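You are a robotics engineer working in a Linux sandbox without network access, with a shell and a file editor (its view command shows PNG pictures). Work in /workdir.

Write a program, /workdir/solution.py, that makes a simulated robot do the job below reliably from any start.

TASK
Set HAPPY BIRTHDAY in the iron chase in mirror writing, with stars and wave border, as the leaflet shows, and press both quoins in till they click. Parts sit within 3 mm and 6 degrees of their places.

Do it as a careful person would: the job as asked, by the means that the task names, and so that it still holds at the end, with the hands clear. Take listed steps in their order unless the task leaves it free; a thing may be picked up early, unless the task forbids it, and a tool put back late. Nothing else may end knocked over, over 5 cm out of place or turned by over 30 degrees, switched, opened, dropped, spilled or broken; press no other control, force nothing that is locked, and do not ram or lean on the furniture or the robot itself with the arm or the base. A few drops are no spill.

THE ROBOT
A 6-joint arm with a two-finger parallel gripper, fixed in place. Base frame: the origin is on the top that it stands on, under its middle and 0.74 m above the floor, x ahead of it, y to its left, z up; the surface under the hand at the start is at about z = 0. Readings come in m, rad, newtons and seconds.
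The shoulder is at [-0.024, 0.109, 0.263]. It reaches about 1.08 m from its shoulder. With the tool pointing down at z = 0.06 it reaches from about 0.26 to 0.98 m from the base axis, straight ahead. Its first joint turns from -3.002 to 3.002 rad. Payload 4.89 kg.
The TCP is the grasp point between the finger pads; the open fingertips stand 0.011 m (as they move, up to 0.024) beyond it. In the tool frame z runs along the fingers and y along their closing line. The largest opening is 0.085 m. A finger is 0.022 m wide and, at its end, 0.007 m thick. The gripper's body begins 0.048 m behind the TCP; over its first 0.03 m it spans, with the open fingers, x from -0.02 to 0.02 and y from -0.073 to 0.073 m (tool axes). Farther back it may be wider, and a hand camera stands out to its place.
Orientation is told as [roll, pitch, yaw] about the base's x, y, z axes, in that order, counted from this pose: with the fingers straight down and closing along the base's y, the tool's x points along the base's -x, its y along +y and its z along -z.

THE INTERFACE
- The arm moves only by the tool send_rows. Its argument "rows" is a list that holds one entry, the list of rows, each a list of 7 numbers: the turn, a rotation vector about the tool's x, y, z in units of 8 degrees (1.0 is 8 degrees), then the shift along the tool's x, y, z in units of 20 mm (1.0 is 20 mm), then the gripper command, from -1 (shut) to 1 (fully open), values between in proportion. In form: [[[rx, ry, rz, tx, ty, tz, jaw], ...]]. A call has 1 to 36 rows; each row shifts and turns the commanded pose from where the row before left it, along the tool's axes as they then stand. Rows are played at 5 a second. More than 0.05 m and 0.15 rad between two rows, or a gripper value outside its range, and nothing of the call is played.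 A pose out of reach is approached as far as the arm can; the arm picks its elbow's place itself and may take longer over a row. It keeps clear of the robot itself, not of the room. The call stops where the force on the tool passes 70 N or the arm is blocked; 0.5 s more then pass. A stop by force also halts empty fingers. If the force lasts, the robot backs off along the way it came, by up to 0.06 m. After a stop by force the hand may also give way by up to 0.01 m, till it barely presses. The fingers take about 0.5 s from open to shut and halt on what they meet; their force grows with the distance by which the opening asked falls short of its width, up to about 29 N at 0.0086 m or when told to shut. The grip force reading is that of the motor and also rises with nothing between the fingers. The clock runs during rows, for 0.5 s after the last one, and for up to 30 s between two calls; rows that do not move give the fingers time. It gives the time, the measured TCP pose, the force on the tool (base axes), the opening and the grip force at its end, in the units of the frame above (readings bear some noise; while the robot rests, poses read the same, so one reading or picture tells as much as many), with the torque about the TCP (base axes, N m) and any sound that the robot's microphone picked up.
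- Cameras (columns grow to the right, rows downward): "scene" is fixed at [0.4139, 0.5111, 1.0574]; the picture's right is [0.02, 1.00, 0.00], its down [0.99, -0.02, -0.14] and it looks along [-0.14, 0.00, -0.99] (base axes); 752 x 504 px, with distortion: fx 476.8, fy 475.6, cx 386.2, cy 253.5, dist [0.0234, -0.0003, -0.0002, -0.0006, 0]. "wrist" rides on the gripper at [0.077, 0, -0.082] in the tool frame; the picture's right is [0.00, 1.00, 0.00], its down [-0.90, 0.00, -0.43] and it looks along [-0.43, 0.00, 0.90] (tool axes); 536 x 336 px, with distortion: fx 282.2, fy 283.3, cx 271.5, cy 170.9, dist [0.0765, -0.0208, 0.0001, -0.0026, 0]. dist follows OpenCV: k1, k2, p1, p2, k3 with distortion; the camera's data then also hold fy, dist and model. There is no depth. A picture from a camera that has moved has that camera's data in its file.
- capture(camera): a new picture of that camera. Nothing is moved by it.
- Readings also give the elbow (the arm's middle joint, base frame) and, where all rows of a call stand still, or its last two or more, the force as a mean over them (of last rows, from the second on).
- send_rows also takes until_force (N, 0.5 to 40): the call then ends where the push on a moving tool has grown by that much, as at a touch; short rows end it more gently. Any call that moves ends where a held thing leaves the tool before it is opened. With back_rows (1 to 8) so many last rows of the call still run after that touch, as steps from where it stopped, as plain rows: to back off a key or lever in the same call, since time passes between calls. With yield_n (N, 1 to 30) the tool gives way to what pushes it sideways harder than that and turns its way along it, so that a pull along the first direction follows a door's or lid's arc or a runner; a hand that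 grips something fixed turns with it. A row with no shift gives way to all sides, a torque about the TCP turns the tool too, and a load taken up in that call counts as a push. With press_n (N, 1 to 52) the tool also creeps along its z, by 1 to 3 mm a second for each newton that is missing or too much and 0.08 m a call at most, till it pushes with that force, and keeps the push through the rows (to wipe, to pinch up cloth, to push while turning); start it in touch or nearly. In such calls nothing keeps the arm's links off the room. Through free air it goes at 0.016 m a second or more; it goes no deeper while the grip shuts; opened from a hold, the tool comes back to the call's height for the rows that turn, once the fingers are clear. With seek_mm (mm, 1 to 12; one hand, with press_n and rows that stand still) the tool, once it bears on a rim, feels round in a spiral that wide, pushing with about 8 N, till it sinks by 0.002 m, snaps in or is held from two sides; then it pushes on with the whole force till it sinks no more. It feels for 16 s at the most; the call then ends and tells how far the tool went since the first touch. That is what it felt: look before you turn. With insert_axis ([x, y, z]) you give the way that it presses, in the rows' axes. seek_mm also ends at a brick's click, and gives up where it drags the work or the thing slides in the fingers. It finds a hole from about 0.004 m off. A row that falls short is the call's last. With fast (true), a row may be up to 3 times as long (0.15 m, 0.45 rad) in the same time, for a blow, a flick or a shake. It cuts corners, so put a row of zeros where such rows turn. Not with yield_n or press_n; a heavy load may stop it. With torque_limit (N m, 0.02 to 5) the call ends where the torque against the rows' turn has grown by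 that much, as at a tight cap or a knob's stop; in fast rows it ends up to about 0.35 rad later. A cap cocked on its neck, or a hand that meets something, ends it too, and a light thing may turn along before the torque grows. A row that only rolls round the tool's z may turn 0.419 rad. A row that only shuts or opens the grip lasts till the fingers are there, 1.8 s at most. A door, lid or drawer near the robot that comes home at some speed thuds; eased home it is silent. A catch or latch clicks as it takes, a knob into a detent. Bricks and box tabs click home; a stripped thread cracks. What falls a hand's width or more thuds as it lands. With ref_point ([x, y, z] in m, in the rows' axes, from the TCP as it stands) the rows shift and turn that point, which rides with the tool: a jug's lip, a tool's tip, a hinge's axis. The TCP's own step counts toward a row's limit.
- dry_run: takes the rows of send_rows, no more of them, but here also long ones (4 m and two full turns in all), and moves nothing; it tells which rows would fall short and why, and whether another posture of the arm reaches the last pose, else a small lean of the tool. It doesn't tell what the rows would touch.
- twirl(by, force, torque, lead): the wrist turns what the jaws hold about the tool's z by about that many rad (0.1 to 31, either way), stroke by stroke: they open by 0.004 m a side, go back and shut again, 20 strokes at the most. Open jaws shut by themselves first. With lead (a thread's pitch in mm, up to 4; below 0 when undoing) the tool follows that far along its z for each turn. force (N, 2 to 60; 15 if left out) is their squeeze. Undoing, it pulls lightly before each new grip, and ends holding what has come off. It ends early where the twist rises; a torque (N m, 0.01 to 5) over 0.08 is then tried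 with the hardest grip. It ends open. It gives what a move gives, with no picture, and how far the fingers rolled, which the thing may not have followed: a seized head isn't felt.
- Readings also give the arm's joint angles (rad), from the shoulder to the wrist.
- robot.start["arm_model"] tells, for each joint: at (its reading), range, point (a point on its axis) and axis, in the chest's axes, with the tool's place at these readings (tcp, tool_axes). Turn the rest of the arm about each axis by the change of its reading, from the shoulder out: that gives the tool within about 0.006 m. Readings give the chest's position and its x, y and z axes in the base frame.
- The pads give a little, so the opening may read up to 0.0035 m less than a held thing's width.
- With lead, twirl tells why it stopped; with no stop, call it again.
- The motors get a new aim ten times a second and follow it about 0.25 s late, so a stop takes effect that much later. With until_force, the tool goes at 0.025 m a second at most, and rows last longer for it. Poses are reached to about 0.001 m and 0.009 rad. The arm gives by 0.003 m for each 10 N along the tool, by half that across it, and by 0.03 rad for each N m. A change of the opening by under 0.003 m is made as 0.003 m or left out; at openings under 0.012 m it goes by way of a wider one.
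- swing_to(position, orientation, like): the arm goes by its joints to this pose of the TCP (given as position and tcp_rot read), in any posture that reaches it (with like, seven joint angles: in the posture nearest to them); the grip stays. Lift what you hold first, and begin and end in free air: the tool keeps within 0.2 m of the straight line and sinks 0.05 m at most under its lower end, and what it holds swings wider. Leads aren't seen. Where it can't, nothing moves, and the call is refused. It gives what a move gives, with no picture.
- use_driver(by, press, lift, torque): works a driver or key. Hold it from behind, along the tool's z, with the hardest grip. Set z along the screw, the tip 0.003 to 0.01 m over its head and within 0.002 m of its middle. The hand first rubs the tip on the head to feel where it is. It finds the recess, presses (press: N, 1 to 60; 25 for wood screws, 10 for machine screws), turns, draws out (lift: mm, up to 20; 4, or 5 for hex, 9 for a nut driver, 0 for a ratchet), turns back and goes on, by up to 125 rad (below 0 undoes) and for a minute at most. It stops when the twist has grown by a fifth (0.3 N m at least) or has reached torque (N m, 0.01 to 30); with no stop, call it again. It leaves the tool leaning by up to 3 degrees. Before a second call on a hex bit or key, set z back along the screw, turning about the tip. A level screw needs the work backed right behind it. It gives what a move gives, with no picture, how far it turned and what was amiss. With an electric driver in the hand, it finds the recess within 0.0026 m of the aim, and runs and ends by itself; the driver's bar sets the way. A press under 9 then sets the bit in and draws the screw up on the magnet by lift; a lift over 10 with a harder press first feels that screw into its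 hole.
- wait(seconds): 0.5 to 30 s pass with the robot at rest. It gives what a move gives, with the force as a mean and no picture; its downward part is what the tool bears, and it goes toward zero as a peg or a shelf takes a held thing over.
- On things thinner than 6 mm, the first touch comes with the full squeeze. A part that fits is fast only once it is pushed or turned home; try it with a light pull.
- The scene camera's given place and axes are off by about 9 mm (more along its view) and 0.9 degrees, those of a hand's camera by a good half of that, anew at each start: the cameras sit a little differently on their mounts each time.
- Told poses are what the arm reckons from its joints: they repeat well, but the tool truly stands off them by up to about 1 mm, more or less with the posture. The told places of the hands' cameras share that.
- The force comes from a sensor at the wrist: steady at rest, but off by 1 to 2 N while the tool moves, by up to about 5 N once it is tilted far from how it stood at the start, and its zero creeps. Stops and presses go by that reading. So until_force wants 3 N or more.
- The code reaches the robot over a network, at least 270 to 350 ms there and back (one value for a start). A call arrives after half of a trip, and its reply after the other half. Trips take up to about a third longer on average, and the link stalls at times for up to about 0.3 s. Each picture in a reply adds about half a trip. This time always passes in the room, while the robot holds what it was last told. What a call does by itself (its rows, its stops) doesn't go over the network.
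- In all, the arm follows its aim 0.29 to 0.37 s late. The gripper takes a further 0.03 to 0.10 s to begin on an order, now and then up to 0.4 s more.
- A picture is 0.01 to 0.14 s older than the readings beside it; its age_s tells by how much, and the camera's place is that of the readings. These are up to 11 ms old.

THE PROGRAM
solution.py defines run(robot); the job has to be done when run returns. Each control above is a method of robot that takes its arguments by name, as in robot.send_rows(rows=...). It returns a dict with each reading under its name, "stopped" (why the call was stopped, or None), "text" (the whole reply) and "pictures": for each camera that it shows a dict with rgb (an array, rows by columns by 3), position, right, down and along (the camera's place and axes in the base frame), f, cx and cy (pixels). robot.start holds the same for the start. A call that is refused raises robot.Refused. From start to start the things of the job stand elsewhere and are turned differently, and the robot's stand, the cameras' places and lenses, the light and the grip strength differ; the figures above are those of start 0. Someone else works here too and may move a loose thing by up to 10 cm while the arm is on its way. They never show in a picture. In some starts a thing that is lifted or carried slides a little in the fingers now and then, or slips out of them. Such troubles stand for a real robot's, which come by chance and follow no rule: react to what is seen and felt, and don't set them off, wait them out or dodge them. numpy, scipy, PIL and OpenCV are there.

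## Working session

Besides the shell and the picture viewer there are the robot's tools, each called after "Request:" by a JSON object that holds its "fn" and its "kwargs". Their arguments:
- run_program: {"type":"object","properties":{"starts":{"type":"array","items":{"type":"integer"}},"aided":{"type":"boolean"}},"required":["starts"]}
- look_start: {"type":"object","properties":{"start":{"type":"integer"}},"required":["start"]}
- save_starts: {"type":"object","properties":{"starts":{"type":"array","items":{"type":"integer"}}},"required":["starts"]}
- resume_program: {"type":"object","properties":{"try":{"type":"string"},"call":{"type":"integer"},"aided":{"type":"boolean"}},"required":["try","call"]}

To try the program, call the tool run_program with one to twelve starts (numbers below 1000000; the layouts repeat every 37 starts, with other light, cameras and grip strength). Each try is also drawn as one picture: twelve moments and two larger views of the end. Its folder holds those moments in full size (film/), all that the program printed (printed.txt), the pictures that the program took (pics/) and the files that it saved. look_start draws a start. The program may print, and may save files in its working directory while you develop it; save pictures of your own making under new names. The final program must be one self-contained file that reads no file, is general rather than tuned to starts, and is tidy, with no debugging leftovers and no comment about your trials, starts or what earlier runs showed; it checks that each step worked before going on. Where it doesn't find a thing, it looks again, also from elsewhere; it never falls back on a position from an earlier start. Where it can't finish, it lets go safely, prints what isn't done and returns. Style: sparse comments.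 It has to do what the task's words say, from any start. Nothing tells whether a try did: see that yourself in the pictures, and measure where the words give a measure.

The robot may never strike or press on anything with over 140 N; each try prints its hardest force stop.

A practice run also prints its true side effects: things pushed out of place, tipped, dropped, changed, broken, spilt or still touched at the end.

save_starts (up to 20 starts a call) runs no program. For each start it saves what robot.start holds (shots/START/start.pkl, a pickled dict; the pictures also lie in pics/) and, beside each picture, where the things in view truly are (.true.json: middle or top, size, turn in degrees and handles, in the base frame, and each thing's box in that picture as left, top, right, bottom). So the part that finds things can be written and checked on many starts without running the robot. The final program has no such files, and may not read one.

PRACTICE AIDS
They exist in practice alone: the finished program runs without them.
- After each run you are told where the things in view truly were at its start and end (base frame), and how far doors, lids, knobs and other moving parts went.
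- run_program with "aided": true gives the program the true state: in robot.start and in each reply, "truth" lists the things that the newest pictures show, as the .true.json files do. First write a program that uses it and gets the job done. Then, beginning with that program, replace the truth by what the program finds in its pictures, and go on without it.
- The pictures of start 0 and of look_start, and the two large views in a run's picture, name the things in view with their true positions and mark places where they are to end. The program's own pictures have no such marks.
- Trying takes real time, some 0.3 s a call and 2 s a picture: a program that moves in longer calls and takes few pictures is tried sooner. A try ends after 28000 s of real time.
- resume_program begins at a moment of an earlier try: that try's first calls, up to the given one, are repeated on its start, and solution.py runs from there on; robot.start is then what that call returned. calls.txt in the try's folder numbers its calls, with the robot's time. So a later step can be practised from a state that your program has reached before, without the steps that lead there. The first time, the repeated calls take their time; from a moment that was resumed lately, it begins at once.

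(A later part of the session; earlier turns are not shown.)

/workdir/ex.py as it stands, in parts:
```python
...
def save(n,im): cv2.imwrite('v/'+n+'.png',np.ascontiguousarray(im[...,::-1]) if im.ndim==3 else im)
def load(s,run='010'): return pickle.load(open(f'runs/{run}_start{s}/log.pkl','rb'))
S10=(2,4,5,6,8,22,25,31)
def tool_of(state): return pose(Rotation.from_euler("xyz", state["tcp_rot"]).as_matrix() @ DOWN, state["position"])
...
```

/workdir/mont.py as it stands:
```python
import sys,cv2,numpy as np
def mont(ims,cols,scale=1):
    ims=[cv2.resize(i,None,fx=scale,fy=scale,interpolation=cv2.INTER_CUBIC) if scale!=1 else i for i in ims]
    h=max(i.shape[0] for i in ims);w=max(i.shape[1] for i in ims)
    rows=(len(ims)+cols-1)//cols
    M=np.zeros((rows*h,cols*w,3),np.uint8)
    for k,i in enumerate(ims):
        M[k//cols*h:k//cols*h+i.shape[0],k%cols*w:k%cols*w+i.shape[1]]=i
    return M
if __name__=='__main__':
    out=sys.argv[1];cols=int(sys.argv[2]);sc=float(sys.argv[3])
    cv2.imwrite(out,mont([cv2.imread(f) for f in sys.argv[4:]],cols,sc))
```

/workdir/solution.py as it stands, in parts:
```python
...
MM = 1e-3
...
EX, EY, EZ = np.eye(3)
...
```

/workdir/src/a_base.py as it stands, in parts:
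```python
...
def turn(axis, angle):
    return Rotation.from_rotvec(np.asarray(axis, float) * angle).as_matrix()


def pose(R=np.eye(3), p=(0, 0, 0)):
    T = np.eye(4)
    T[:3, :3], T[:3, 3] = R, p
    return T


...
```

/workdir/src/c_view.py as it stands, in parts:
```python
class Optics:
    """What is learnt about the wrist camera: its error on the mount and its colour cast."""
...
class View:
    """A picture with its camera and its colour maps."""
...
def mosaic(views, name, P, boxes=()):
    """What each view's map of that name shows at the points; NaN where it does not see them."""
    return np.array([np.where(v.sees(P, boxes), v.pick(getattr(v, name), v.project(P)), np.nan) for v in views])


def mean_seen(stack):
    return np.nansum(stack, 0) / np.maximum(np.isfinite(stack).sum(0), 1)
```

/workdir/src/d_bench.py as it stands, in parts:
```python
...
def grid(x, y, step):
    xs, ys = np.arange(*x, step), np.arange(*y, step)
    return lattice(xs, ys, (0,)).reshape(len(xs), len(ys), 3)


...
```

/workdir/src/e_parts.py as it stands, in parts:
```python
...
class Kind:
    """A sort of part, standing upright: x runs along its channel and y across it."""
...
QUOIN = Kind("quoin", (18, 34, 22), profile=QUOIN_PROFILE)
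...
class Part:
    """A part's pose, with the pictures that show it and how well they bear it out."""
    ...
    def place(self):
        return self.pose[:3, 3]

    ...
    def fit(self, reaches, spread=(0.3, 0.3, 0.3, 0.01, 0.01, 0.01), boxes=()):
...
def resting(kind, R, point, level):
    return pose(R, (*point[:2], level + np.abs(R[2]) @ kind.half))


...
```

```bash
cd /workdir; cat src/c_view.py src/d_bench.py
```

```text
class Optics:
    """What is learnt about the wrist camera: its error on the mount and its colour cast."""

    def __init__(self):
        self.error = np.eye(4)
        self.bench, self.board = 0.0, 0.6


class View:
    """A picture with its camera and its colour maps."""

    def __init__(self, picture, optics, hand=None):
        self.optics = optics
        axes = Rotation.from_matrix(np.c_[picture["right"], picture["down"], picture["along"]])
        self.told = pose(axes.as_matrix(), picture["position"])
        self.focal = np.array([picture["f"], picture.get("fy", picture["f"])])
        self.centre = np.array([picture["cx"], picture["cy"]])
        self.lens = np.array(picture.get("dist", np.zeros(5)), float)
        logs = np.log(cv2.GaussianBlur(picture["rgb"].astype(np.float32), (0, 0), 0.7) + 5)
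        self.hue = logs[..., 0] - logs[..., 2]
        self.green = logs[..., 1] - (logs[..., 0] + logs[..., 2]) / 2
        self.light = logs[..., :2].mean(-1)
        self.free = np.zeros(self.hue.shape, np.uint8)
        self.free[3:-3, 3:-3] = 1
        if hand is not None:
            self.hide(*hand)

    @property
    def camera(self):
        return self.told @ self.optics.error

    @cached_property
    def warmth(self):
        """Ink is below 0, the bench 0, the board 1, type wood about 2 and brass above 3."""
        return (self.hue - self.optics.bench) / (self.optics.board - self.optics.bench)

    @cached_property
    def ink(self):
        return -np.clip(self.warmth, -1.2, 1.8)

    @cached_property
    def wood(self):
        return np.clip(self.warmth, 0.5, 2.6)

    def hide(self, tool, opening):
        """Marks the pixels that the fingers cover."""
        half, tip = opening / 2, fingertip(opening)
        for side in (1, -1):
            pad = lattice((-0.012, 0.012), (side * (half - 0.001), side * (half + 0.009)), (tip + 0.001, tip - 0.04))
            root = lattice((-0.021, 0.021), (side * (half - 0.002), side * (half + 0.04)), (tip - 0.036, tip - 0.05))
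            for points in (pad, root):
                outline = cv2.convexHull(self.project(apply(tool, points), 3).astype(np.int32))
                cv2.fillConvexPoly(self.free, outline, 0)

    def project(self, P, limit=1.3):
        X = apply(inv(self.camera), P)
        xy = X[..., :2] / np.maximum(X[..., 2:], 1e-3)
        x, y = xy[..., 0], xy[..., 1]
        r = np.minimum(x * x + y * y, 1.7)
        k1, k2, p1, p2, k3 = self.lens
        gain = 1 + r * (k1 + r * (k2 + r * k3))
        x, y = np.clip(x, -limit, limit), np.clip(y, -limit, limit)
        bent = np.stack([x * gain + 2 * p1 * x * y + p2 * (r + 2 * x * x),
                         y * gain + 2 * p2 * x * y + p1 * (r + 2 * y * y)], -1)
        return bent * self.focal + self.centre

    @staticmethod
    def pick(image, uv):
        flat = np.reshape(uv, (-1, 2))
        return map_coordinates(image, flat.T[::-1], np.float32, order=1).reshape(uv.shape[:-1])

    def sees(self, P, boxes=()):
        """Which points are in the picture, and behind neither the fingers nor one of the boxes."""
        seen = self.pick(self.free, self.project(P)) > 0.99
        for T, half in boxes:
            eye = apply(inv(T), self.camera[:3, 3])
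            ray = apply(inv(T), P) - eye + 1e-12
            a, b = (-half - eye) / ray, (half - eye) / ray
            enter, leave = np.minimum(a, b).max(-1), np.maximum(a, b).min(-1)
            seen &= (enter > leave) | (enter > 1) | (leave < 0)
        return seen

    def match(self, image, P, tangent, outward, reach, signed=True):
        """Seeks a falling step across each edge point: offset (px), strength, and px per metre of motion."""
        camera = self.camera
        ray = P - camera[:3, 3]
        across = unit(np.cross(tangent, ray))
        across *= np.sign((across * outward).sum(1))[:, None]
        uv = self.project(P)
        along = unit(self.project(P + 1e-4 * tangent) - uv)
        normal = along[:, ::-1] * (1, -1)
        gain = ((self.project(P + 1e-4 * across) - uv) * normal).sum(1, keepdims=True) / 1e-4
        normal *= np.sign(gain)
        steps = np.arange(-2 * np.ceil(reach) - 4, 2 * np.ceil(reach) + 5) / 2
        spots = uv[:, None] + steps[:, None] * normal[:, None]
        profile = sum(self.pick(image, spots + s * along[:, None]) for s in (-1, 0, 1)) / 3
        slope = -2 * gaussian_filter1d(profile, 1.2, order=1, mode="nearest")
        clear = minimum_filter1d(self.pick(self.free, spots), 9) > 0.99
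        slope = (slope if signed else np.abs(slope)) * clear
        best = (slope * np.exp(-0.7 * (steps / reach) ** 2))[:, 3:-3].argmax(1) + 3
        a, b, c = (slope[np.arange(len(P)), best + k] for k in (-1, 0, 1))
        offset = steps[best] + np.clip((c - a) / np.maximum(2 * b - a - c, 1e-6) / 4, -0.5, 0.5)
        return offset, np.maximum(b, 0), across * np.abs(gain)


class Outline:
    """Points on the edges of a model, each with the two faces that meet there."""

    def __init__(self, edges, spacing, creases=np.inf):
        rows, self.creases = [], creases
        for start, end, outward, face, other in edges:
            d = np.subtract(end, start)
            n = round(norm(d) / spacing)
            rows += [(start + d * (i + 0.5) / n, unit(d), outward, face, other) for i in range(n)]
        self.rows = np.array(rows, float)

    @classmethod
    def of_prism(cls, profile, length, spacing):
        """The silhouette edges of an anticlockwise (x, z) profile drawn out along y."""
        V = np.insert(np.array(profile, float), 1, 0, axis=1)
        normals = unit(np.cross(EY, np.roll(V, -1, 0) - V))
        edges, end = [], EY * length / 2
        for i, (a, b) in enumerate(zip(V, np.roll(V, -1, 0))):
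            edges.append((a - end, a + end, normals[i] + normals[i - 1], normals[i], normals[i - 1]))
            edges += [(a + s * end, b + s * end, normals[i] + s * EY, normals[i], s * EY) for s in (1, -1)]
        return cls(edges, spacing)

    @classmethod
    def of_box(cls, half, spacing):
        return cls.of_prism(rectangle(-half[0], half[0], -half[2], half[2]), 2 * half[1], spacing)

    @classmethod
    def of_figures(cls, figures, height, spacing, sunk=False):
        """The outlines of figures, flat or sunk into a top, that have their inside on the left."""
        edges = []
        for figure in figures:
            V = np.c_[figure, np.full(len(figure), height)]
            for a, b in zip(V, np.roll(V, -1, 0)):
                outward = unit(np.cross(b - a, EZ))
                edges.append((a, b, outward, EZ, -outward * sunk))
        return cls(edges, spacing, 0.35)

    def visible(self, T, view, boxes=()):
        P, directions = apply(T, self.rows[:, 0]), self.rows[:, 1:] @ T[:3, :3].T
        facing = (directions[:, 2:] * unit(view.camera[:3, 3] - P)[:, None]).sum(-1)
        flat = ~self.rows[:, 4].any(1)
        keep = np.where(flat, facing[:, 0] > 0.3, (facing.prod(1) < 0) | (facing.min(1) > self.creases))
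        keep &= view.sees(P, boxes)
        return P[keep], directions[keep, 0], directions[keep, 1]


def rectangle(x0, x1, y0, y1):
    return np.array([(x0, y0), (x1, y0), (x1, y1), (x0, y1)], float)


def edge_terms(view, image, outline, T, reach, faint, boxes=(), signed=True):
    """Offsets, weights and their slopes for a twist of the body about its middle and of the camera."""
    P, tangent, outward = outline.visible(T, view, boxes)
    if not len(P):
        return np.zeros(0), np.zeros(0), np.zeros((0, 12))
    offset, strength, g = view.match(image, P, tangent, outward, reach, signed)
    weight = np.minimum(strength / faint, 1) ** 2 / (1 + (offset / (0.5 + 0.35 * reach)) ** 2) ** 2
    R, eye = view.camera[:3, :3], view.camera[:3, 3]
    return offset, weight, np.c_[np.cross(P - T[:3, 3], g), g, -np.cross(P - eye, g) @ R, -g @ R]


def nudged(T, x):
    return pose(twist(x)[:3, :3] @ T[:3, :3], T[:3, 3] + x[3:])


def departure(T, start):
    """The nudge that takes start to T."""
    return np.r_[Rotation.from_matrix(T[:3, :3] @ start[:3, :3].T).as_rotvec(), T[:3, 3] - start[:3, 3]]


def normal_equations(terms, slack=0.4 * MM):
    """One picture's least squares; its camera, in the last three columns, may be off by about slack."""
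    offset, weight, J = (np.concatenate(column) for column in zip(*terms))
    H, b = J.T @ (J * weight[:, None]), J.T @ (weight * offset)
    K = H[:, -3:] @ inv(H[-3:, -3:] + np.eye(3) / slack ** 2)
    return H - K @ H[-3:], b - K @ b[-3:]


def mosaic(views, name, P, boxes=()):
    """What each view's map of that name shows at the points; NaN where it does not see them."""
    return np.array([np.where(v.sees(P, boxes), v.pick(getattr(v, name), v.project(P)), np.nan) for v in views])


def mean_seen(stack):
    return np.nansum(stack, 0) / np.maximum(np.isfinite(stack).sum(0), 1)


CHANNELS = [rectangle(-78.5, 78.5, *span) * MM for span in ((27.4, 62.3), (-24.4, 10.6), (-59.3, -40.4))]
LABEL = rectangle(-25.2, 25.2, -78.4, -67) * MM
BOARD_OUTLINE = Outline.of_box(BOARD_HALF, 0.008)
CHASE_OUTLINE = Outline.of_box(CHASE_HALF, 0.004)
LABEL_OUTLINE = Outline.of_figures([LABEL], CHASE_HALF[2], 0.003)
RIM_OUTLINE = Outline.of_figures(CHANNELS, CHASE_HALF[2], 0.004, sunk=True)


def grid(x, y, step):
    xs, ys = np.arange(*x, step), np.arange(*y, step)
    return lattice(xs, ys, (0,)).reshape(len(xs), len(ys), 3)


def pattern_search(layers, step, size, angles):
    """For each angle the best score and cell; layers pair a map with a pattern as a function of x and y."""
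    square, found = grid(*[(-size, size + step / 2)] * 2, step), []
    for angle in angles:
        x, y, _ = np.moveaxis(square @ turn(EZ, angle), -1, 0)
        score = sum(cv2.filter2D(np.float32(image), -1, np.float32(pattern(x, y)), borderType=cv2.BORDER_CONSTANT)
                    for image, pattern in layers)
        found.append((score.max(), angle, np.unravel_index(score.argmax(), score.shape)))
    return sorted(found, reverse=True)


def find_board(picture):
    """The board's pose from the scene picture: x points away from the robot, y toward the leaflet."""
    view, step = View(picture, Optics()), 0.006
    P = grid((-0.8, 1.2), (-1.2, 1.2), step) + EZ * 2 * BOARD_HALF[2]
    wood = np.clip((mean_seen(mosaic([view], "hue", P)) - 0.25) / 0.1, 0, 1)

    def pattern(x, y):
        outside = np.maximum(np.abs(x) - BOARD_HALF[0], np.abs(y) - BOARD_HALF[1])
        return np.clip(-outside / step, -1, 1) * (np.abs(outside) < 0.04)

    _, angle, cell = pattern_search([(wood, pattern)], step, 0.48, np.arange(0, 180, 2) * DEG)[0]
    backward = turn(EZ, angle)[:, 0] @ P[cell] < 0
    return pose(turn(EZ, angle + np.pi * backward), P[cell] - EZ * BOARD_HALF[2])


def room_boxes(board, margin):
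    """The leaflet, the shelf and the walls."""
    bench = board @ pose(p=-EZ * BOARD_HALF[2])
    leaflet = bench @ pose(turn(EX, -LEAFLET_LEAN), (0, 0.172, 0))
    boxes = [box((-0.27, 0, -0.02), (0.23, 0.1, 0.305), leaflet), box((-2, 0.06, 0.535), (1, 0.5, 1.2), bench),
             box((-2, 0.39, 0), (1, 0.6, 1), bench), box((0.62, -1, 0), (0.8, 1, 1), bench)]
    return [(T, half + margin) for T, half in boxes]


def learn_colours(views, optics, board):
    on_board = apply(board, grid((-0.33, 0.33), (-0.11, 0.11), 0.01))
    on_bench = apply(board, grid((-0.2, 0.45), (-0.3, -0.19), 0.01))
    optics.board = np.nanpercentile(mosaic(views, "hue", on_board), 65)
    optics.bench = np.nanmedian(mosaic(views, "hue", on_bench))


def chase_terms(view, chase, reach, boxes=()):
    return [edge_terms(view, view.light, CHASE_OUTLINE, chase, reach, 0.04, boxes, signed=False),
            edge_terms(view, view.light, RIM_OUTLINE, chase, reach, 0.04, boxes, signed=False),
            edge_terms(view, view.green, LABEL_OUTLINE, chase, reach, 0.03, boxes)]


def calibrate(views, optics, board, chase, reaches):
    """Fits the board, the chase if it is given and the camera's mount together."""
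    flat = [1e-5, 1e-5, 1, 1, 1, 1e-6]
    stiffness = 1 / np.square(flat + [0.1] * 3 + [0.02] * 3 + [0.01] * 3 + [0.005] * 3)
    for reach in reaches:
        H, b = np.diag(stiffness), -stiffness * np.r_[np.zeros(12), untwist(optics.error)]
        for view in views:
            covered = [] if chase is None else [(chase, CHASE_HALF)]
            edges = edge_terms(view, np.clip(view.warmth, -0.2, 1.2), BOARD_OUTLINE, board, reach, 0.15, covered)
            terms = [(*edges[:2], np.insert(edges[2], [6] * 6, 0, axis=1))]
            if covered:
                terms += [(r, w, np.insert(J, [0] * 6, 0, axis=1)) for r, w, J in chase_terms(view, chase, reach)]
            dH, db = normal_equations(terms)
            H, b = H + dH / max(reach / 4, 1) ** 2, b + db / max(reach / 4, 1) ** 2
        x = np.linalg.solve(H, b)
        board, optics.error = nudged(board, x[:6]), optics.error @ twist(x[12:])
        chase = None if chase is None else nudged(chase, x[6:12])
    return board, chase


def fit_chase(views, start, reaches, spread, boxes=()):
    """The chase's pose near start, and the share of its edges that were found."""
    chase, stiffness = start, 1 / np.square(spread)
    for reach in reaches:
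        H, b, weights = np.diag(stiffness), -stiffness * departure(chase, start), [np.zeros(20)]
        for view in views:
            terms = chase_terms(view, chase, reach, boxes)
            dH, db = normal_equations(terms, 0.4 * MM if len(views) > 1 else 1e-6)
            H, b = H + dH[:6, :6], b + db[:6]
            weights += [weight for _, weight, _ in terms]
        chase = nudged(chase, np.linalg.solve(H, b))
    return chase, np.concatenate(weights).mean()


def find_chase(views, board, boxes=()):
    step = 0.002
    P = apply(board, grid((-0.4, 0.4), (-0.34, 0.16), step) + EZ * (BOARD_HALF[2] + 2 * CHASE_HALF[2]))
    yellow = mean_seen(mosaic(views, "green", P))
    yellow = np.clip((yellow - np.median(yellow)) / 0.15, 0, 1)
    cold = np.clip(2 - 3 * mean_seen(mosaic(views, "warmth", P)), -1, 1)

    def inside(x, y, figure, margin=0.0):
        (x0, y0), (x1, y1) = figure.min(0) - margin, figure.max(0) + margin
        return 1.0 * ((x > x0) & (x < x1) & (y > y0) & (y < y1))

    def label(x, y):
        return 4 * (3 * inside(x, y, LABEL) - inside(x, y, LABEL, 0.008))

    def iron(x, y):
        return 0.1 * (inside(x, y, corners(CHASE_HALF[:2])) - inside(x, y, LABEL))

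    found = pattern_search([(yellow, label), (cold, iron)], step, 0.134, np.arange(0, 360, 3) * DEG)
    fits = []
    for _, angle, cell in found[:5]:
        start = pose(board[:3, :3] @ turn(EZ, angle), P[cell] - EZ * CHASE_HALF[2])
        fits.append(fit_chase(views, start, (8, 8, 6, 4, 3, 2), [0.05] * 3 + [0.01, 0.01, 0.004], boxes))
    return max(fits, key=lambda fit: fit[1])
```

```bash
cd /workdir; cat src/e_parts.py; cat ex.py; cat t_cal.py; cat src/exp_head.py src/exp_data.py
```

```text
# Width of each block (mm), then the figures of its mirrored face (0.1 mm); holes run clockwise.
FACES = {
    "*": (21, "0,85 -22,23 -89,21 -39,-20 -55,-85 0,-50 55,-85 39,-20 89,21 22,23"),
    "A": (18, "46,146 -46,146 -73,-146 -20,-146 -16,-104 16,-104 20,-146 73,-146", "0,75 12,-53 -12,-53"),
    "B": (17, "67,146 -15,146 -48,130 -62,90 -60,45 -44,17 -62,-10 -68,-60 -60,-115 -25,-146 67,-146",
          "-8,38 -8,98 14,98 14,38", "-9,-96 -9,-14 15,-14 15,-96"),
    "D": (17, "68,146 -20,146 -52,130 -68,90 -68,-90 -52,-130 -20,-146 68,-146", "-13,-96 -13,96 13,96 13,-96"),
    "E": (15, "56,146 -54,146 -54,88 -2,88 -2,31 -51,31 -51,-25 -2,-25 -2,-92 -56,-92 -56,-146 56,-146"),
    "H": (18, "68,146 13,146 13,44 -13,44 -13,146 -68,146 -68,-146 -13,-146 -13,-20 13,-20 13,-146 68,-146"),
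    "I": (12, "25,146 -25,146 -25,-146 25,-146"),
    "N": (18, "69,146 9,146 -8,60 -15,146 -69,146 -69,-146 -12,-146 7,-60 12,-146 69,-146"),
    "P": (19, "68,146 -15,146 -50,128 -67,85 -67,25 -50,-15 -18,-32 15,-32 15,-146 68,-146",
          "-11,23 -11,93 13,93 13,23"),
    "R": (20, "68,146 -20,146 -54,127 -68,85 -66,35 -47,6 -64,-25 -64,-146 -8,-146 -8,-20 11,-20 11,-146 68,-146",
          "-10,42 -10,92 9,92 9,42"),
    "S": (19, "0,150 -45,133 -66,95 -66,64 -14,64 -8,92 10,92 10,62 -55,-5 -68,-50 -62,-110 -35,-143 5,-150 "
              "48,-132 66,-90 66,-36 11,-36 8,-92 -14,-92 -12,-48 52,20 66,70 60,115 35,143"),
    "T": (15, "60,146 -60,146 -60,90 -26,90 -26,-146 26,-146 26,90 60,90"),
    "Y": (20, "69,146 19,146 0,62 -19,146 -69,146 -24,-45 -24,-146 24,-146 24,-45 69,146")}
QUOIN_PROFILE = np.array([(-6, -11), (6, -11), (9, -3), (9, 11), (-9, 11), (-9, -3)]) * MM
RELIEF = 2 * MM


class Kind:
    """A sort of part, standing upright: x runs along its channel and y across it."""

    def __init__(self, name, size, faces=(), profile=None):
        self.name, self.half = name, np.array(size) * MM / 2
        x, y, z = self.half
        self.map = "wood" if profile is None else "green"
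        if profile is None:
            profile = rectangle(-x, x, -z, z - RELIEF)
        self.outline = Outline.of_prism(profile, 2 * y, 0.002 if x < 0.05 else 0.003)
        figures = [np.array([p.split(",") for p in face.split()], float) * MM / 10 for face in faces]
        self.glyph = Outline.of_figures(figures, z, 0.0015) if figures else None
        if figures:
            self.face = grid((0.0008 - x, x - 0.0005), (0.001 - y, y - 0.0007), 0.0008)
            self.face += EZ * z - self.face.mean((0, 1))
            fine = np.zeros(np.array(self.face.shape[:2]) * 8, np.float32)
            spots = [((f - self.face[0, 0, :2]) / 0.0001 + 3.5)[:, ::-1].round().astype(np.int32) for f in figures]
            cv2.fillPoly(fine, spots, 1)
            self.stamp = cv2.resize(cv2.GaussianBlur(fine, (0, 0), 6), self.face.shape[1::-1], interpolation=cv2.INTER_AREA)


TYPE = {name: Kind(name, (width, 34, 23), faces) for name, (width, *faces) in FACES.items()}
UNREAD = [Kind("?", (width, 34, 23)) for width in (12, 15, 18, 20.5)]
QUOIN = Kind("quoin", (18, 34, 22), profile=QUOIN_PROFILE)
WAVE = Kind("wave", (156, 17, 23))


class Part:
    """A part's pose, with the pictures that show it and how well they bear it out."""

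    def __init__(self, kind, T, views=()):
        self.kind, self.pose, self.views = kind, T, list(views)
        self.edges = 0.0
        self.sure = False

    @property
    def place(self):
        return self.pose[:3, 3]

    @property
    def box(self):
        return self.pose, self.kind.half

    @property
    def upright(self):
        return self.pose[2, 2] > 0.7

    def fit(self, reaches, spread=(0.3, 0.3, 0.3, 0.01, 0.01, 0.01), boxes=()):
        start, stiffness = self.pose, 1 / np.square(spread)
        faint = 0.2 if self.kind.map == "wood" else 0.04
        for reach in reaches:
            H, b = np.diag(stiffness), -stiffness * departure(self.pose, start)
            found = total = 0
            for view in self.views:
                terms = [edge_terms(view, getattr(view, self.kind.map), self.kind.outline, self.pose, reach, faint, boxes)]
                if self.kind.glyph:
                    offset, weight, J = terms[0]
                    terms = [(offset, 0.4 * weight, J),
                             edge_terms(view, view.ink, self.kind.glyph, self.pose, reach, 0.25, boxes)]
                dH, db = normal_equations(terms, 0.4 * MM if len(self.views) > 1 else 1e-6)
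                H, b = H + dH[:6, :6], b + db[:6]
                found, total = found + terms[-1][1].sum(), total + len(terms[-1][1])
            self.pose = nudged(self.pose, np.linalg.solve(H, b))
            self.edges = found / max(total, 25)
        return self

    def likeness(self, views=None, boxes=()):
        """How well the face in the pictures matches this kind's."""
        P, scores = apply(self.pose, self.kind.face), [(0, 1e-6)]
        for view in views or self.views:
            ray = view.camera[:3, 3] - self.place
            facing, seen = unit(ray) @ self.pose[:3, 2], view.sees(P, boxes)
            if facing > 0.45 and seen.mean() > 0.7:
                pair = view.pick(view.ink, view.project(P))[seen], self.kind.stamp[seen]
                scores.append((np.prod([unit(a - a.mean()) for a in pair], 0).sum(), (facing / (ray @ ray)) ** 2))
        return np.average([s for s, _ in scores], weights=[w for _, w in scores])

    def inked(self):
        """The share of ink on the top face, or None if no picture shows it."""
        x, y, z = self.kind.half
        P = apply(self.pose, lattice(np.linspace(-x, x, 12)[2:-2], np.linspace(-y, y, 14)[2:-2], (z - 0.001,)))
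        shares = []
        for view in self.views:
            facing, seen = unit(view.camera[:3, 3] - self.place) @ self.pose[:3, 2], view.sees(P)
            if facing > 0.4 and seen.mean() > 0.7:
                shares.append(np.mean(view.pick(view.warmth, view.project(P))[seen] < 0.3))
        return np.mean(shares) if shares else None


def best_views(views, point, boxes, count=5):
    """Near views that show the point, from directions as different as can be."""
    around = point + corners((0.015, 0.015, 0.008))
    rays = {v: v.camera[:3, 3] - point for v in views if v.sees(around, boxes).sum() > 6}
    chosen = []
    while rays and len(chosen) < count:
        def worth(v):
            novelty = min([norm(unit(rays[v]) - unit(c.camera[:3, 3] - point)) for c in chosen] + [0.5])
            return (novelty + 0.15) * unit(rays[v])[2] ** (1 if chosen else 3) / norm(rays[v]) ** 2
        chosen.append(max(rays, key=worth))
        del rays[chosen[-1]]
    return chosen


def read_face(views, point):
    """The block whose face, turned roughly upward, best matches the pictures near the point."""
    guesses = {}
    square = grid((-0.028, 0.0281), (-0.028, 0.0281), 0.0008)
    for view in views[:2]:
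        for angle in np.arange(0, 360, 6) * DEG:
            R = turn(EZ, angle)
            P = square @ R.T + point + EZ * 0.0115
            image = view.pick(view.ink, view.project(P))
            for kind in TYPE.values():
                scores = cv2.matchTemplate(image, kind.stamp, cv2.TM_CCOEFF_NORMED)
                cell = np.unravel_index(scores.argmax(), scores.shape)
                if scores[cell] > guesses.get((kind, view), (0,))[0]:
                    guesses[kind, view] = scores[cell], kind, pose(R, P[cell] - R @ kind.face[0, 0])
    guesses = sorted(guesses.values(), key=lambda guess: -guess[0])[:4]
    parts = [Part(kind, T, views).fit((6, 5, 4, 3, 2, 2)) for _, kind, T in guesses]
    T = max(parts, key=Part.likeness).pose
    rivals = [Part(kind, T @ pose(turn(EZ, a)), views) for kind in TYPE.values() for a in (0, np.pi)]
    rivals = [part.fit((3, 2, 2)) for part in sorted(rivals, key=Part.likeness)[-4:]]
    *others, best = sorted(rivals, key=Part.likeness)
    margin = best.likeness() - max(p.likeness() for p in others if not p.kind is best.kind is TYPE["I"])
    best.sure = best.likeness() > 0.8 and margin > 0.04
    return best


def resting(kind, R, point, level):
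    return pose(R, (*point[:2], level + np.abs(R[2]) @ kind.half))


def read_shape(kinds, turns, views, point, heading, level):
    """Fits each kind in each of the turns to the silhouettes; the best come first."""
    parts = [Part(kind, resting(kind, turn(EZ, heading) @ R, point, level), views).fit((7, 6, 4, 3))
             for kind in kinds for R in turns]
    parts = [part.fit((3, 2, 2, 1.5)) for part in sorted(parts, key=lambda part: -part.edges)[:5]]
    return sorted(parts, key=lambda part: -part.edges)


def face_the_ink(part, axis):
    """Turns a wooden part about its long axis so that its top is the inked face."""
    options = []
    for quarter in range(4):
        T = part.pose @ pose(turn(axis, quarter * np.pi / 2))
        option = Part(part.kind, T, part.views)
        share = option.inked()
        options.append((0.08 - 0.03 * abs(T[2, 2]) - 0.01 * (quarter % 2) if share is None else share, share, option))
    options.sort(key=lambda entry: -entry[0])
    _, share, best = options[0]
    best.sure = share is not None and share > 0.1 or options[1][1] is not None or options[1][2].pose[2, 2] < -0.7
    return best


import sys,glob,os,time
os.chdir('/workdir')
exec(''.join(open('src/'+f).read() for f in sorted(os.listdir('src')) if f[1]=='_'))
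import pickle
from mont import mont
def save(n,im): cv2.imwrite('v/'+n+'.png',np.ascontiguousarray(im[...,::-1]) if im.ndim==3 else im)
def load(s,run='010'): return pickle.load(open(f'runs/{run}_start{s}/log.pkl','rb'))
S10=(2,4,5,6,8,22,25,31)
def tool_of(state): return pose(Rotation.from_euler("xyz", state["tcp_rot"]).as_matrix() @ DOWN, state["position"])
def yaw(T): return np.degrees(np.arctan2(T[1,0],T[0,0]))
np.set_printoptions(precision=3,suppress=True,linewidth=150)
exec(open('/workdir/ex.py').read())
out={}
for s in S10:
    st,B,log=load(s);o=Optics();t0=time.time()
    B=find_board(st['pictures']['scene']);B0=B
    V=[View(p,o,(tool_of(a),a['opening'])) for t,a,p,_ in log if t in('survey','cal')]
    learn_colours(V,o,B);t1=time.time()
    B,_=calibrate(V,o,B,None,(40,40,40,30,30,20,20,12,12,8,8,5,5,4));e0=untwist(o.error);t2=time.time()
    C,sc=find_chase(V,B);t3=time.time()
    B,C=calibrate(V,o,B,C,(4,4,3,3,3,2,2));t4=time.time()
    tr=st['truth'][0]
    print(s,'B',B[:2,3]*1e3,round(yaw(B),2),'C',(C[:3,3]-tr['centre'])*1e3,round(yaw(C)-tr['yaw'],1),'tilt',round(np.degrees(np.arccos(C[2,2])),2),tr['tilt'],round(sc,2),round(fit_chase(V,C,(2,),[1e-5]*6)[1],2))
    print('    ',e0*1e3,untwist(o.error)*1e3)
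    out[s]=(o.error,o.bench,o.board,B,C)
pickle.dump(out,open('cal10.pkl','wb'))
import pickle
from scipy.spatial.transform import Rotation as Rot
def camT(p):
    R=np.c_[p['right'],p['down'],p['along']];U,_,V=np.linalg.svd(R)
    return pose(U@V,p['position'])
app=apply
def Rz(a): return turn(EZ,a*DEG)
def proj(p,Tco,P):
    X=app(Tco,P);x=X[...,0]/X[...,2];y=X[...,1]/X[...,2];k1,k2,p1,p2,k3=p['dist']
    r=x*x+y*y;g=1+r*(k1+r*(k2+r*k3))
    return np.stack([p['f']*(x*g+2*p1*x*y+p2*(r+2*x*x))+p['cx'],p['fy']*(y*g+p1*(r+2*y*y)+2*p2*x*y)+p['cy']],-1)
def find_board(p):
    s=0.006;T=pose(np.eye(3),[0.2,0,0.009])
    xs=np.arange(-1.0,1.0,s);ys=np.arange(-1.2,1.2,s);X,Y=np.meshgrid(xs,ys);P=np.stack([X+.2,Y,X*0+.009],-1)
    Tc=inv(camT(p));C=app(Tc,P);uv=proj(p,Tc,P).astype(np.float32)
    ok=(C[...,2]>.2)&(np.hypot(C[...,0],C[...,1])<1.1*C[...,2])&(uv[...,0]>0)&(uv[...,1]>0)&(uv[...,0]<751)&(uv[...,1]<503)
    im=np.log(cv2.remap(cv2.GaussianBlur(p['rgb'],(0,0),1),uv[...,0],uv[...,1],1).astype(np.float32)+8)
    w=np.clip((im[...,0]-im[...,2]-.25)/.1,-1,1)*ok
    wood=np.maximum(w,0).astype(np.float32)
    best=(-1e9,)
    g=np.arange(-80,81)*s;U,V=np.meshgrid(g,g)
    for a in np.arange(-90,90,2.):
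        c,sn=np.cos(np.radians(a)),np.sin(np.radians(a))
        d=np.maximum(np.abs(U*c+V*sn)-.365,np.abs(-U*sn+V*c)-.145)
        k=(np.clip(-d/s,-1,1)*(np.abs(d)<.04)).astype(np.float32)
        r=cv2.filter2D(wood,-1,k,borderType=cv2.BORDER_CONSTANT);i=np.unravel_index(r.argmax(),r.shape)
        if r[i]>best[0]:best=(r[i],a,P[i])
    _,a,c=best
    if np.cos(np.radians(a))*c[0]+np.sin(np.radians(a))*c[1]<0:a+=180
    return pose(Rz(a),c),best[0]
def room(B):
    B=B@pose(p=(0,0,-.009))
    return [box((-.28,0,-.02),(.24,.1,.31),B@pose(turn(EX,-LEAFLET_LEAN),(0,.166,0))),box((-2,.06,.535),(1,.5,1.2),B),box((-2,.39,0),(1,.6,1),B),box((.62,-1,0),(.8,1,1),B)]

def run(robot):
    arm=Arm(robot);log=[]
    B,_=find_board(robot.start['pictures']['scene']);arm.room=room(B)
    mount=inv(arm.tool)@camT(robot.start['pictures']['wrist'])
    truth={}
    def snap(tag):
        r=robot.capture(camera='wrist');log.append((tag,{k:v for k,v in arm.state.items() if k not in('pictures','truth')},r['pictures']['wrist'],r.get('truth')))
        return log[-1][2]
    def look(t,d,dist,tag,q6=None):
        c=[];cost=[]
        u=unit(np.cross(d,(.3,1,.1)))
        for ring in (0,12,24,36):
            for az in range(0,360,45) if ring else (0,):
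                e=turn(d,az*DEG)@turn(u,ring*DEG)@d
                for far in (1,1.2,1.45):
                    for r in range(0,360,15):
                        c.append(pose(align(-EZ,e)@B[:3,:3]@turn(EZ,r*DEG)@DOWN,t-e*dist*far));cost.append(ring/8+(far-1)*8)
        c=np.array(c)@inv(mount);g=arm.clearance(c,.085,(),TRAVEL_FLOOR)
        cost=cost+.5*arm.effort(c)+2*(1+c[:,2,2])+100*(g<.01)
        if q6 is not None:cost+=3*abs(arm.model.solve(c)[0][:,5]-q6)
        i=cost.argmin()
        if cost[i]>100:print('no view',tag);return
        try:arm.travel(c[i],jaw=.085)
        except Trouble as e:print('trouble',e,tag);return
        return snap(tag)
    def ray(p,uv,z):
        K=np.array([[p['f'],0,p['cx']],[0,p['fy'],p['cy']],[0,0,1]])
        x=cv2.undistortPoints(np.array(uv,float).reshape(-1,1,2),K,np.array(p['dist']))[:,0]
        T=camT(p);d=np.c_[x,np.ones(len(x))]@T[:3,:3].T;return T[:3,3]+d*((z-T[2,3])/d[:,2:])
    def brass(p):
        im=np.log(cv2.GaussianBlur(p['rgb'],(0,0),1.2).astype(float)+4)
        n,lab,stt,cen=cv2.connectedComponentsWithStats((im[...,1]-im[...,2]>1.15).astype(np.uint8))
        out=[]
        for i in range(1,n):
            if stt[i,4]<250 or stt[i,0]==0 or stt[i,1]==0 or stt[i,0]+stt[i,2]>=536 or stt[i,1]+stt[i,3]>=336:continue
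            P=ray(p,np.argwhere(lab==i)[:,::-1],.02);w,V=np.linalg.eigh(np.cov(P[:,:2].T))
            if w[0]>.0045**2 and w[1]<.014**2:out.append((P.mean(0),np.r_[V[:,1],0]))
        return out
    Q=[]
    for k,y in enumerate((-.26,-.08,.09)):
        for x in np.linspace(-.36,.36,5)[::1-2*(k%2)]:
            p=look(apply(B,[x,y,0]),-EZ,.25,'survey')
            if p:Q+=[q for q,_ in brass(p)]
    ch=np.array(robot.start['truth'][0]['centre'])
    for q6,dist in((-2.4,.2),(-.8,.27),(.8,.2),(2.4,.27)):look(ch,-EZ,dist,'cal',q6)
    found=[]
    for q in Q:
        if all(norm(q-f)>.03 for f in found) and sum(norm(q-o)<.02 for o in Q)>1 and apply(inv(B),q)[1]<.18:found.append(q)
    for k,q in enumerate(found[:3]):
        p=look(q,-EZ,.16,f'quoin{k} top');b=brass(p) if p else []
        if not b:continue
        q,ax=min(b,key=lambda e:norm(e[0]-q))
        for a in (0,90,180,270):look(q,unit(turn(EZ,a*DEG)@ax*1.1-EZ),.14,f'quoin{k} {a}')
    T=[t for t in robot.start['truth'][1:] if 'block' in t['name']]
    while T:
        t=min(T,key=lambda t:norm(t['centre']-arm.tool[:3,3]));T.remove(t);p=np.array(t['centre']);tag=f"{t['name']}@{p[0]},{p[1]}"
        look(p,-EZ,.16,'top '+tag)
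        if t['tilt']>45:
            for a in (90,270):look(p,unit(turn(EZ,(t['yaw']+a+90)*DEG)@EX-EZ),.15,'side '+tag)
            continue
        c=np.array([pose(turn(EZ,(t['yaw']+a)*DEG)@DOWN,p+EZ*.07) for a in(0,180)]);g=arm.clearance(c,.046,(),TRAVEL_FLOOR)
        cost=arm.effort(c)+100*(g<.008)
        if cost.min()<100:
            try:arm.travel(c[cost.argmin()],jaw=.046);snap('pre '+tag)
            except Trouble as e:print(e,tag)
    pickle.dump((robot.start,B,log),open('log.pkl','wb'));print(len(log),'pictures',len(found),'quoins')
```

View /workdir/start0/pics/000_scene.png

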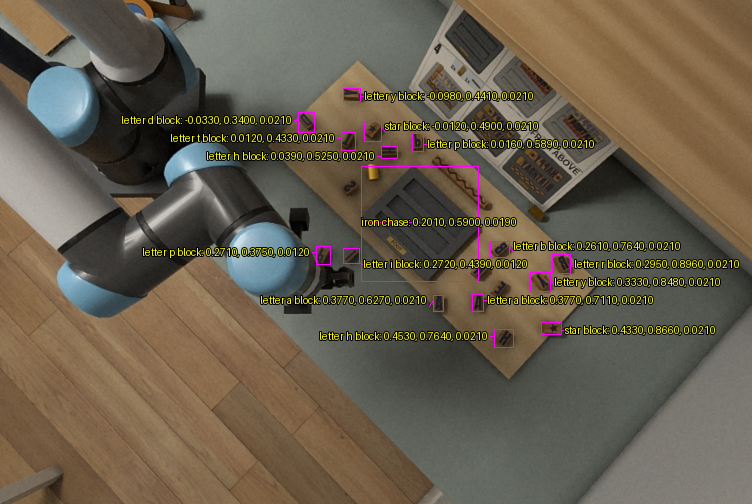

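```bash
cd /workdir; cat > /tmp/a.py <<'E'
exec(open('/workdir/ex.py').read())
cal=pickle.load(open('cal10.pkl','rb'))
ims=[]
for s in (2,6,22,25):
    st,B,log=load(s)
    for t,a,p,_ in log:
        if t.startswith('quoin0') or (s==6 and t.startswith('quoin1')):
            im=p['rgb'];ims.append(im[171-55:171+55,271-55:271+55])
save('q',mont(ims,10,1.4))
print(len(ims))
E
python3 /tmp/a.py; cat mont.py; ls runs runs/010_start2; cat stats.py | head -30
```

```text
20
import sys,cv2,numpy as np
def mont(ims,cols,scale=1):
    ims=[cv2.resize(i,None,fx=scale,fy=scale,interpolation=cv2.INTER_CUBIC) if scale!=1 else i for i in ims]
    h=max(i.shape[0] for i in ims);w=max(i.shape[1] for i in ims)
    rows=(len(ims)+cols-1)//cols
    M=np.zeros((rows*h,cols*w,3),np.uint8)
    for k,i in enumerate(ims):
        M[k//cols*h:k//cols*h+i.shape[0],k%cols*w:k%cols*w+i.shape[1]]=i
    return M
if __name__=='__main__':
    out=sys.argv[1];cols=int(sys.argv[2]);sc=float(sys.argv[3])
    cv2.imwrite(out,mont([cv2.imread(f) for f in sys.argv[4:]],cols,sc))
runs:
002_start1
004_start0
005_start0
006_start0
007_start1
007_start15
007_start2
007_start22
007_start25
007_start31
007_start36
007_start4
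007_start5
007_start6
007_start8
007_start9
008_start22
009_start22
010_start2
010_start22
010_start25
010_start31
010_start4
010_start5
010_start6
010_start8

runs/010_start2:
calls.txt
film
film.png
log.pkl
pics
printed.txt
solution.py
import json,pickle,collections
names=collections.Counter()
for s in range(37):
    T={}
    for c in('scene','wrist'):
        for t in json.load(open(f'shots/{s}/pics/000_{c}.true.json'))['things']:
            T[(t['name'],tuple(t['centre']))]=t
    d=pickle.load(open(f'shots/{s}/start.pkl','rb'))
    ch=[t for t in T.values() if 'chase' in t['name']]
    print(s,len(T),'tcp',d['position'],'chest',d['chest position'],d['chest axes'][0],'cam',d['pictures']['scene']['position'],d['pictures']['scene']['rgb'].shape, 'chase',[(t['centre'],t['yaw'],t['tilt']) for t in ch])
    for t in T.values():
        names[t['name'],tuple(t['size'])]+=1
        if t['tilt']>2: print('     ',t['name'],t['centre'],t['yaw'],t['tilt'],t['foot_top_z'],t['size'], [k for k in t if k not in('name','centre','size','yaw','tilt','foot_top_z','box')])
for k,v in sorted(names.items()):print(k,v)
```

View /workdir/v/q.png

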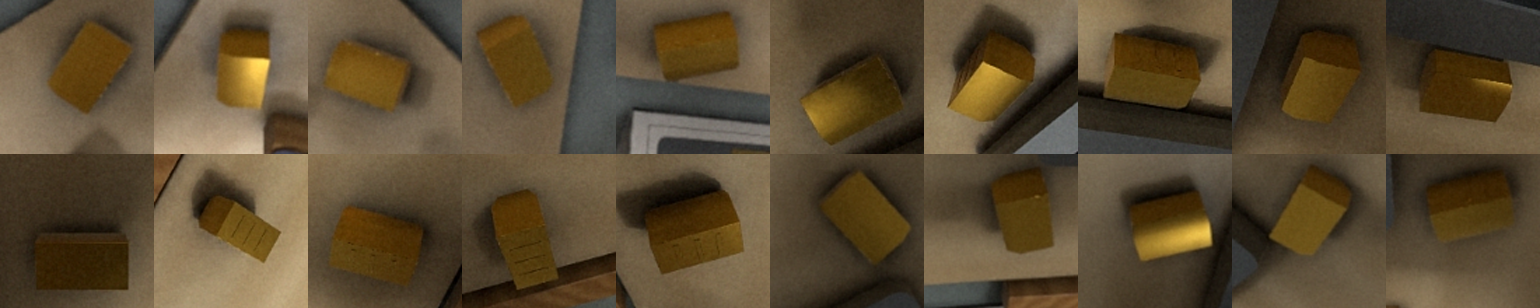

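```bash
cd /workdir; cat > /tmp/a.py <<'E'
exec(open('/workdir/ex.py').read())
cal=pickle.load(open('cal10.pkl','rb'))
ims=[];A=[];A2=[]
for s,q in ((2,0),(6,0),(6,1),(22,0),(22,1),(25,0),(25,1),(8,0)):
    st,B,log=load(s);e,be,bo,B,C=cal[s]
    for t,a,p,_ in log:
        if t in(f'quoin{q} 0',f'quoin{q} 180'):
            im=p['rgb'];sl=np.s_[171-45:171+45,271-45:271+45]
            f=cv2.GaussianBlur(im.astype(np.float32),(0,0),.7)
            r=(f[...,0]+f[...,1])/2;b=f[...,2]
            # board ratio
            gb=np.exp(bo*.85)
            a1=r-gb*b
            loc=cv2.GaussianBlur(cv2.dilate(cv2.GaussianBlur(a1,(0,0),1),np.ones((7,7))),(0,0),2)
            al=a1/np.maximum(loc,.3*cv2.GaussianBlur(r,(0,0),3))
            ims.append(im[sl]);A.append(np.dstack([np.clip(al[sl]*200+30,0,255).astype(np.uint8)]*3))
            print(s,q,t,round(bo,2),f[171,271].round(),f[171-44,271-44].round())
save('q',mont(ims[:8]+A[:8]+ims[8:]+A[8:],8,2))
E
python3 /tmp/a.py
```

```text
2 0 quoin0 0 0.37 [141. 103.  37.] [70. 73. 73.]
2 0 quoin0 180 0.37 [93. 68. 19.] [112.  97.  74.]
6 0 quoin0 0 0.49 [176. 138.  47.] [120. 103.  78.]
6 0 quoin0 180 0.49 [103.  74.  20.] [47. 47. 42.]
6 1 quoin1 0 0.49 [115.  85.  26.] [116.  83.  49.]
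6 1 quoin1 180 0.49 [75. 53. 10.] [98. 82. 56.]
25 0 quoin0 0 0.42 [82. 65. 36.] [99. 84. 62.]
25 0 quoin0 180 0.42 [108.  82.  23.] [88. 76. 58.]
8 0 quoin0 0 0.51 [114.  82.  24.] [66. 52. 37.]
8 0 quoin0 180 0.51 [77. 51.  9.] [67. 52. 35.]
```

View /workdir/v/q.png

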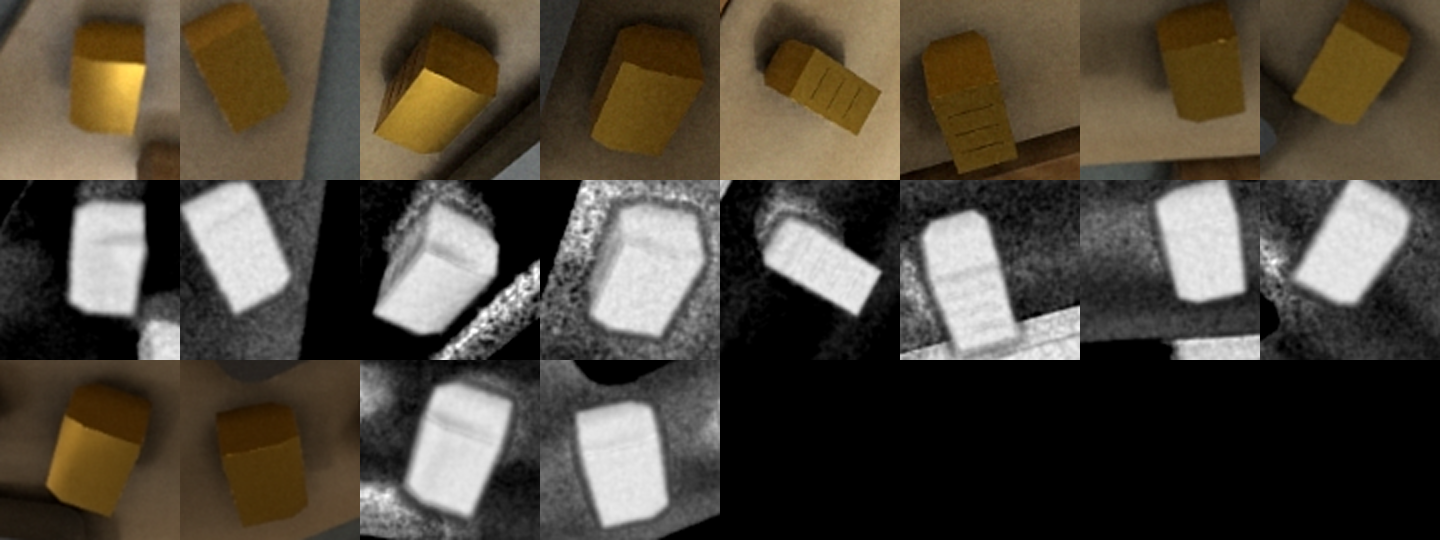

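```bash
cd /workdir; python3 - <<'E'
import re
s=open('src/c_view.py').read()
s=s.replace('''        logs = np.log(cv2.GaussianBlur(picture["rgb"].astype(np.float32), (0, 0), 0.7) + 5)
''','''        self.rgb = picture["rgb"]
        logs = np.log(cv2.GaussianBlur(self.rgb.astype(np.float32), (0, 0), 0.7) + 5)
''')
s=s.replace('''    def hide(self''','''    @cached_property
    def brass(self):
        """Linear in the colours, so that its steps lie on the true edges whatever the shading."""
        red, green, blue = cv2.split(cv2.GaussianBlur(self.rgb.astype(np.float32), (0, 0), 0.7))
        excess = (red + green) / 2 - np.exp(1.1 * self.optics.board) * blue
        peak = cv2.GaussianBlur(cv2.dilate(cv2.GaussianBlur(excess, (0, 0), 1), np.ones((9, 9))), (0, 0), 2)
        return np.clip(excess / np.maximum(peak, cv2.GaussianBlur(0.3 * red + 1, (0, 0), 3)), -0.8, 1)

    def hide(self''')
open('src/c_view.py','w').write(s)
s=open('src/e_parts.py').read()
s=s.replace('"wood" if profile is None else "green"','"wood" if profile is None else "brass"').replace('faint = 0.2 if self.kind.map == "wood" else 0.04','faint = 0.2')
open('src/e_parts.py','w').write(s)
E
cat > /tmp/a.py <<'E'
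exec(open('/workdir/ex.py').read())
cal=pickle.load(open('cal10.pkl','rb'))
def hit(v,z):
    c=v.camera;d=c[:3,2];return c[:3,3]+d*(z-c[2,3])/d[2]
res=[]
for s in S10:
    st,B,log=load(s);o=Optics();o.error,o.bench,o.board,B,C=cal[s]
    for q in range(3):
        V=[View(p,o,(tool_of(a),a['opening'])) for t,a,p,_ in log if t.startswith(f'quoin{q}')]
        if len(V)<3:continue
        c=hit(V[0],.02);P=grid((-.04,.04),(-.04,.04),.001)+c
        m=mean_seen(mosaic(V[:1],'warmth',P))>2.6
        n,lab,stt,cen=cv2.connectedComponentsWithStats(m.astype(np.uint8));i=1+stt[1:,4].argmax()
        pts=P[lab==i];c=pts.mean(0);w,E=np.linalg.eigh(np.cov(pts[:,:2].T));head=np.arctan2(E[1,1],E[0,1])-np.pi/2
        out=[]
        for k in range(4):
            p=Part(QUOIN,resting(QUOIN,turn(EZ,head)@turn(EY,k*np.pi/2),c,.009),V).fit((7,6,4,3,2,2,1.5))
            out.append(p)
        b=max(out,key=lambda p:p.edges);res.append((s,q,b))
        print(s,q,len(V),' '.join(f'{p.edges:.2f}(z{p.place[2]*1e3:.1f} up{np.degrees(np.arccos(p.pose[2,2])):.0f})' for p in out))
from scipy.optimize import minimize
def score(x):
    a,b,zc,h,L=x
    prof=np.array([(-b,-h),(b,-h),(a,zc),(a,h),(-a,h),(-a,zc)])*MM
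    K=Kind('q',(18,L,22),profile=prof)
    return np.mean([Part(K,p.pose,p.views).fit((2,1.5,1.5)).edges for _,_,p in res])
x=np.array([9,6,-3,11,34.]);best=score(x);print(best)
for it in range(2):
  for i in range(5):
    for d in(.5,-.5):
        while 1:
            y=x.copy();y[i]+=d*(.5 if i in(0,3) else 1);v=score(y)
            if v>best:x,best=y,v
            else:break
  print(x,best)
E
time python3 /tmp/a.py
```

```text
2 0 5 0.41(z17.5 up22) 0.49(z15.2 up93) 0.33(z18.6 up170) 0.53(z16.3 up89)
4 0 5 0.40(z15.6 up13) 0.60(z17.4 up91) 0.29(z18.9 up177) 0.40(z17.5 up87)
5 0 5 0.38(z16.4 up2) 0.48(z16.8 up86) 0.35(z20.2 up173) 0.41(z17.1 up91)
6 0 5 0.29(z15.9 up2) 0.47(z17.0 up89) 0.27(z18.9 up178) 0.30(z17.0 up88)
6 1 5 0.67(z19.0 up0) 0.29(z19.8 up92) 0.46(z21.1 up179) 0.49(z20.9 up91)
8 0 5 0.45(z15.7 up1) 0.40(z17.5 up93) 0.32(z19.1 up179) 0.60(z17.3 up88)
25 0 5 0.41(z15.0 up1) 0.42(z16.9 up89) 0.34(z18.0 up178) 0.61(z16.6 up89)
31 0 5 0.36(z15.1 up2) 0.46(z17.0 up88) 0.30(z18.1 up169) 0.35(z16.1 up90)
0.5606844313925672
[ 8.75  5.5  -3.   11.   33.5 ] 0.5781728513560849
[ 9.   5.5 -3.5 11.  33.5] 0.5821959880537011
real	0m10.688s
user	0m10.501s
sys	0m0.276s
```

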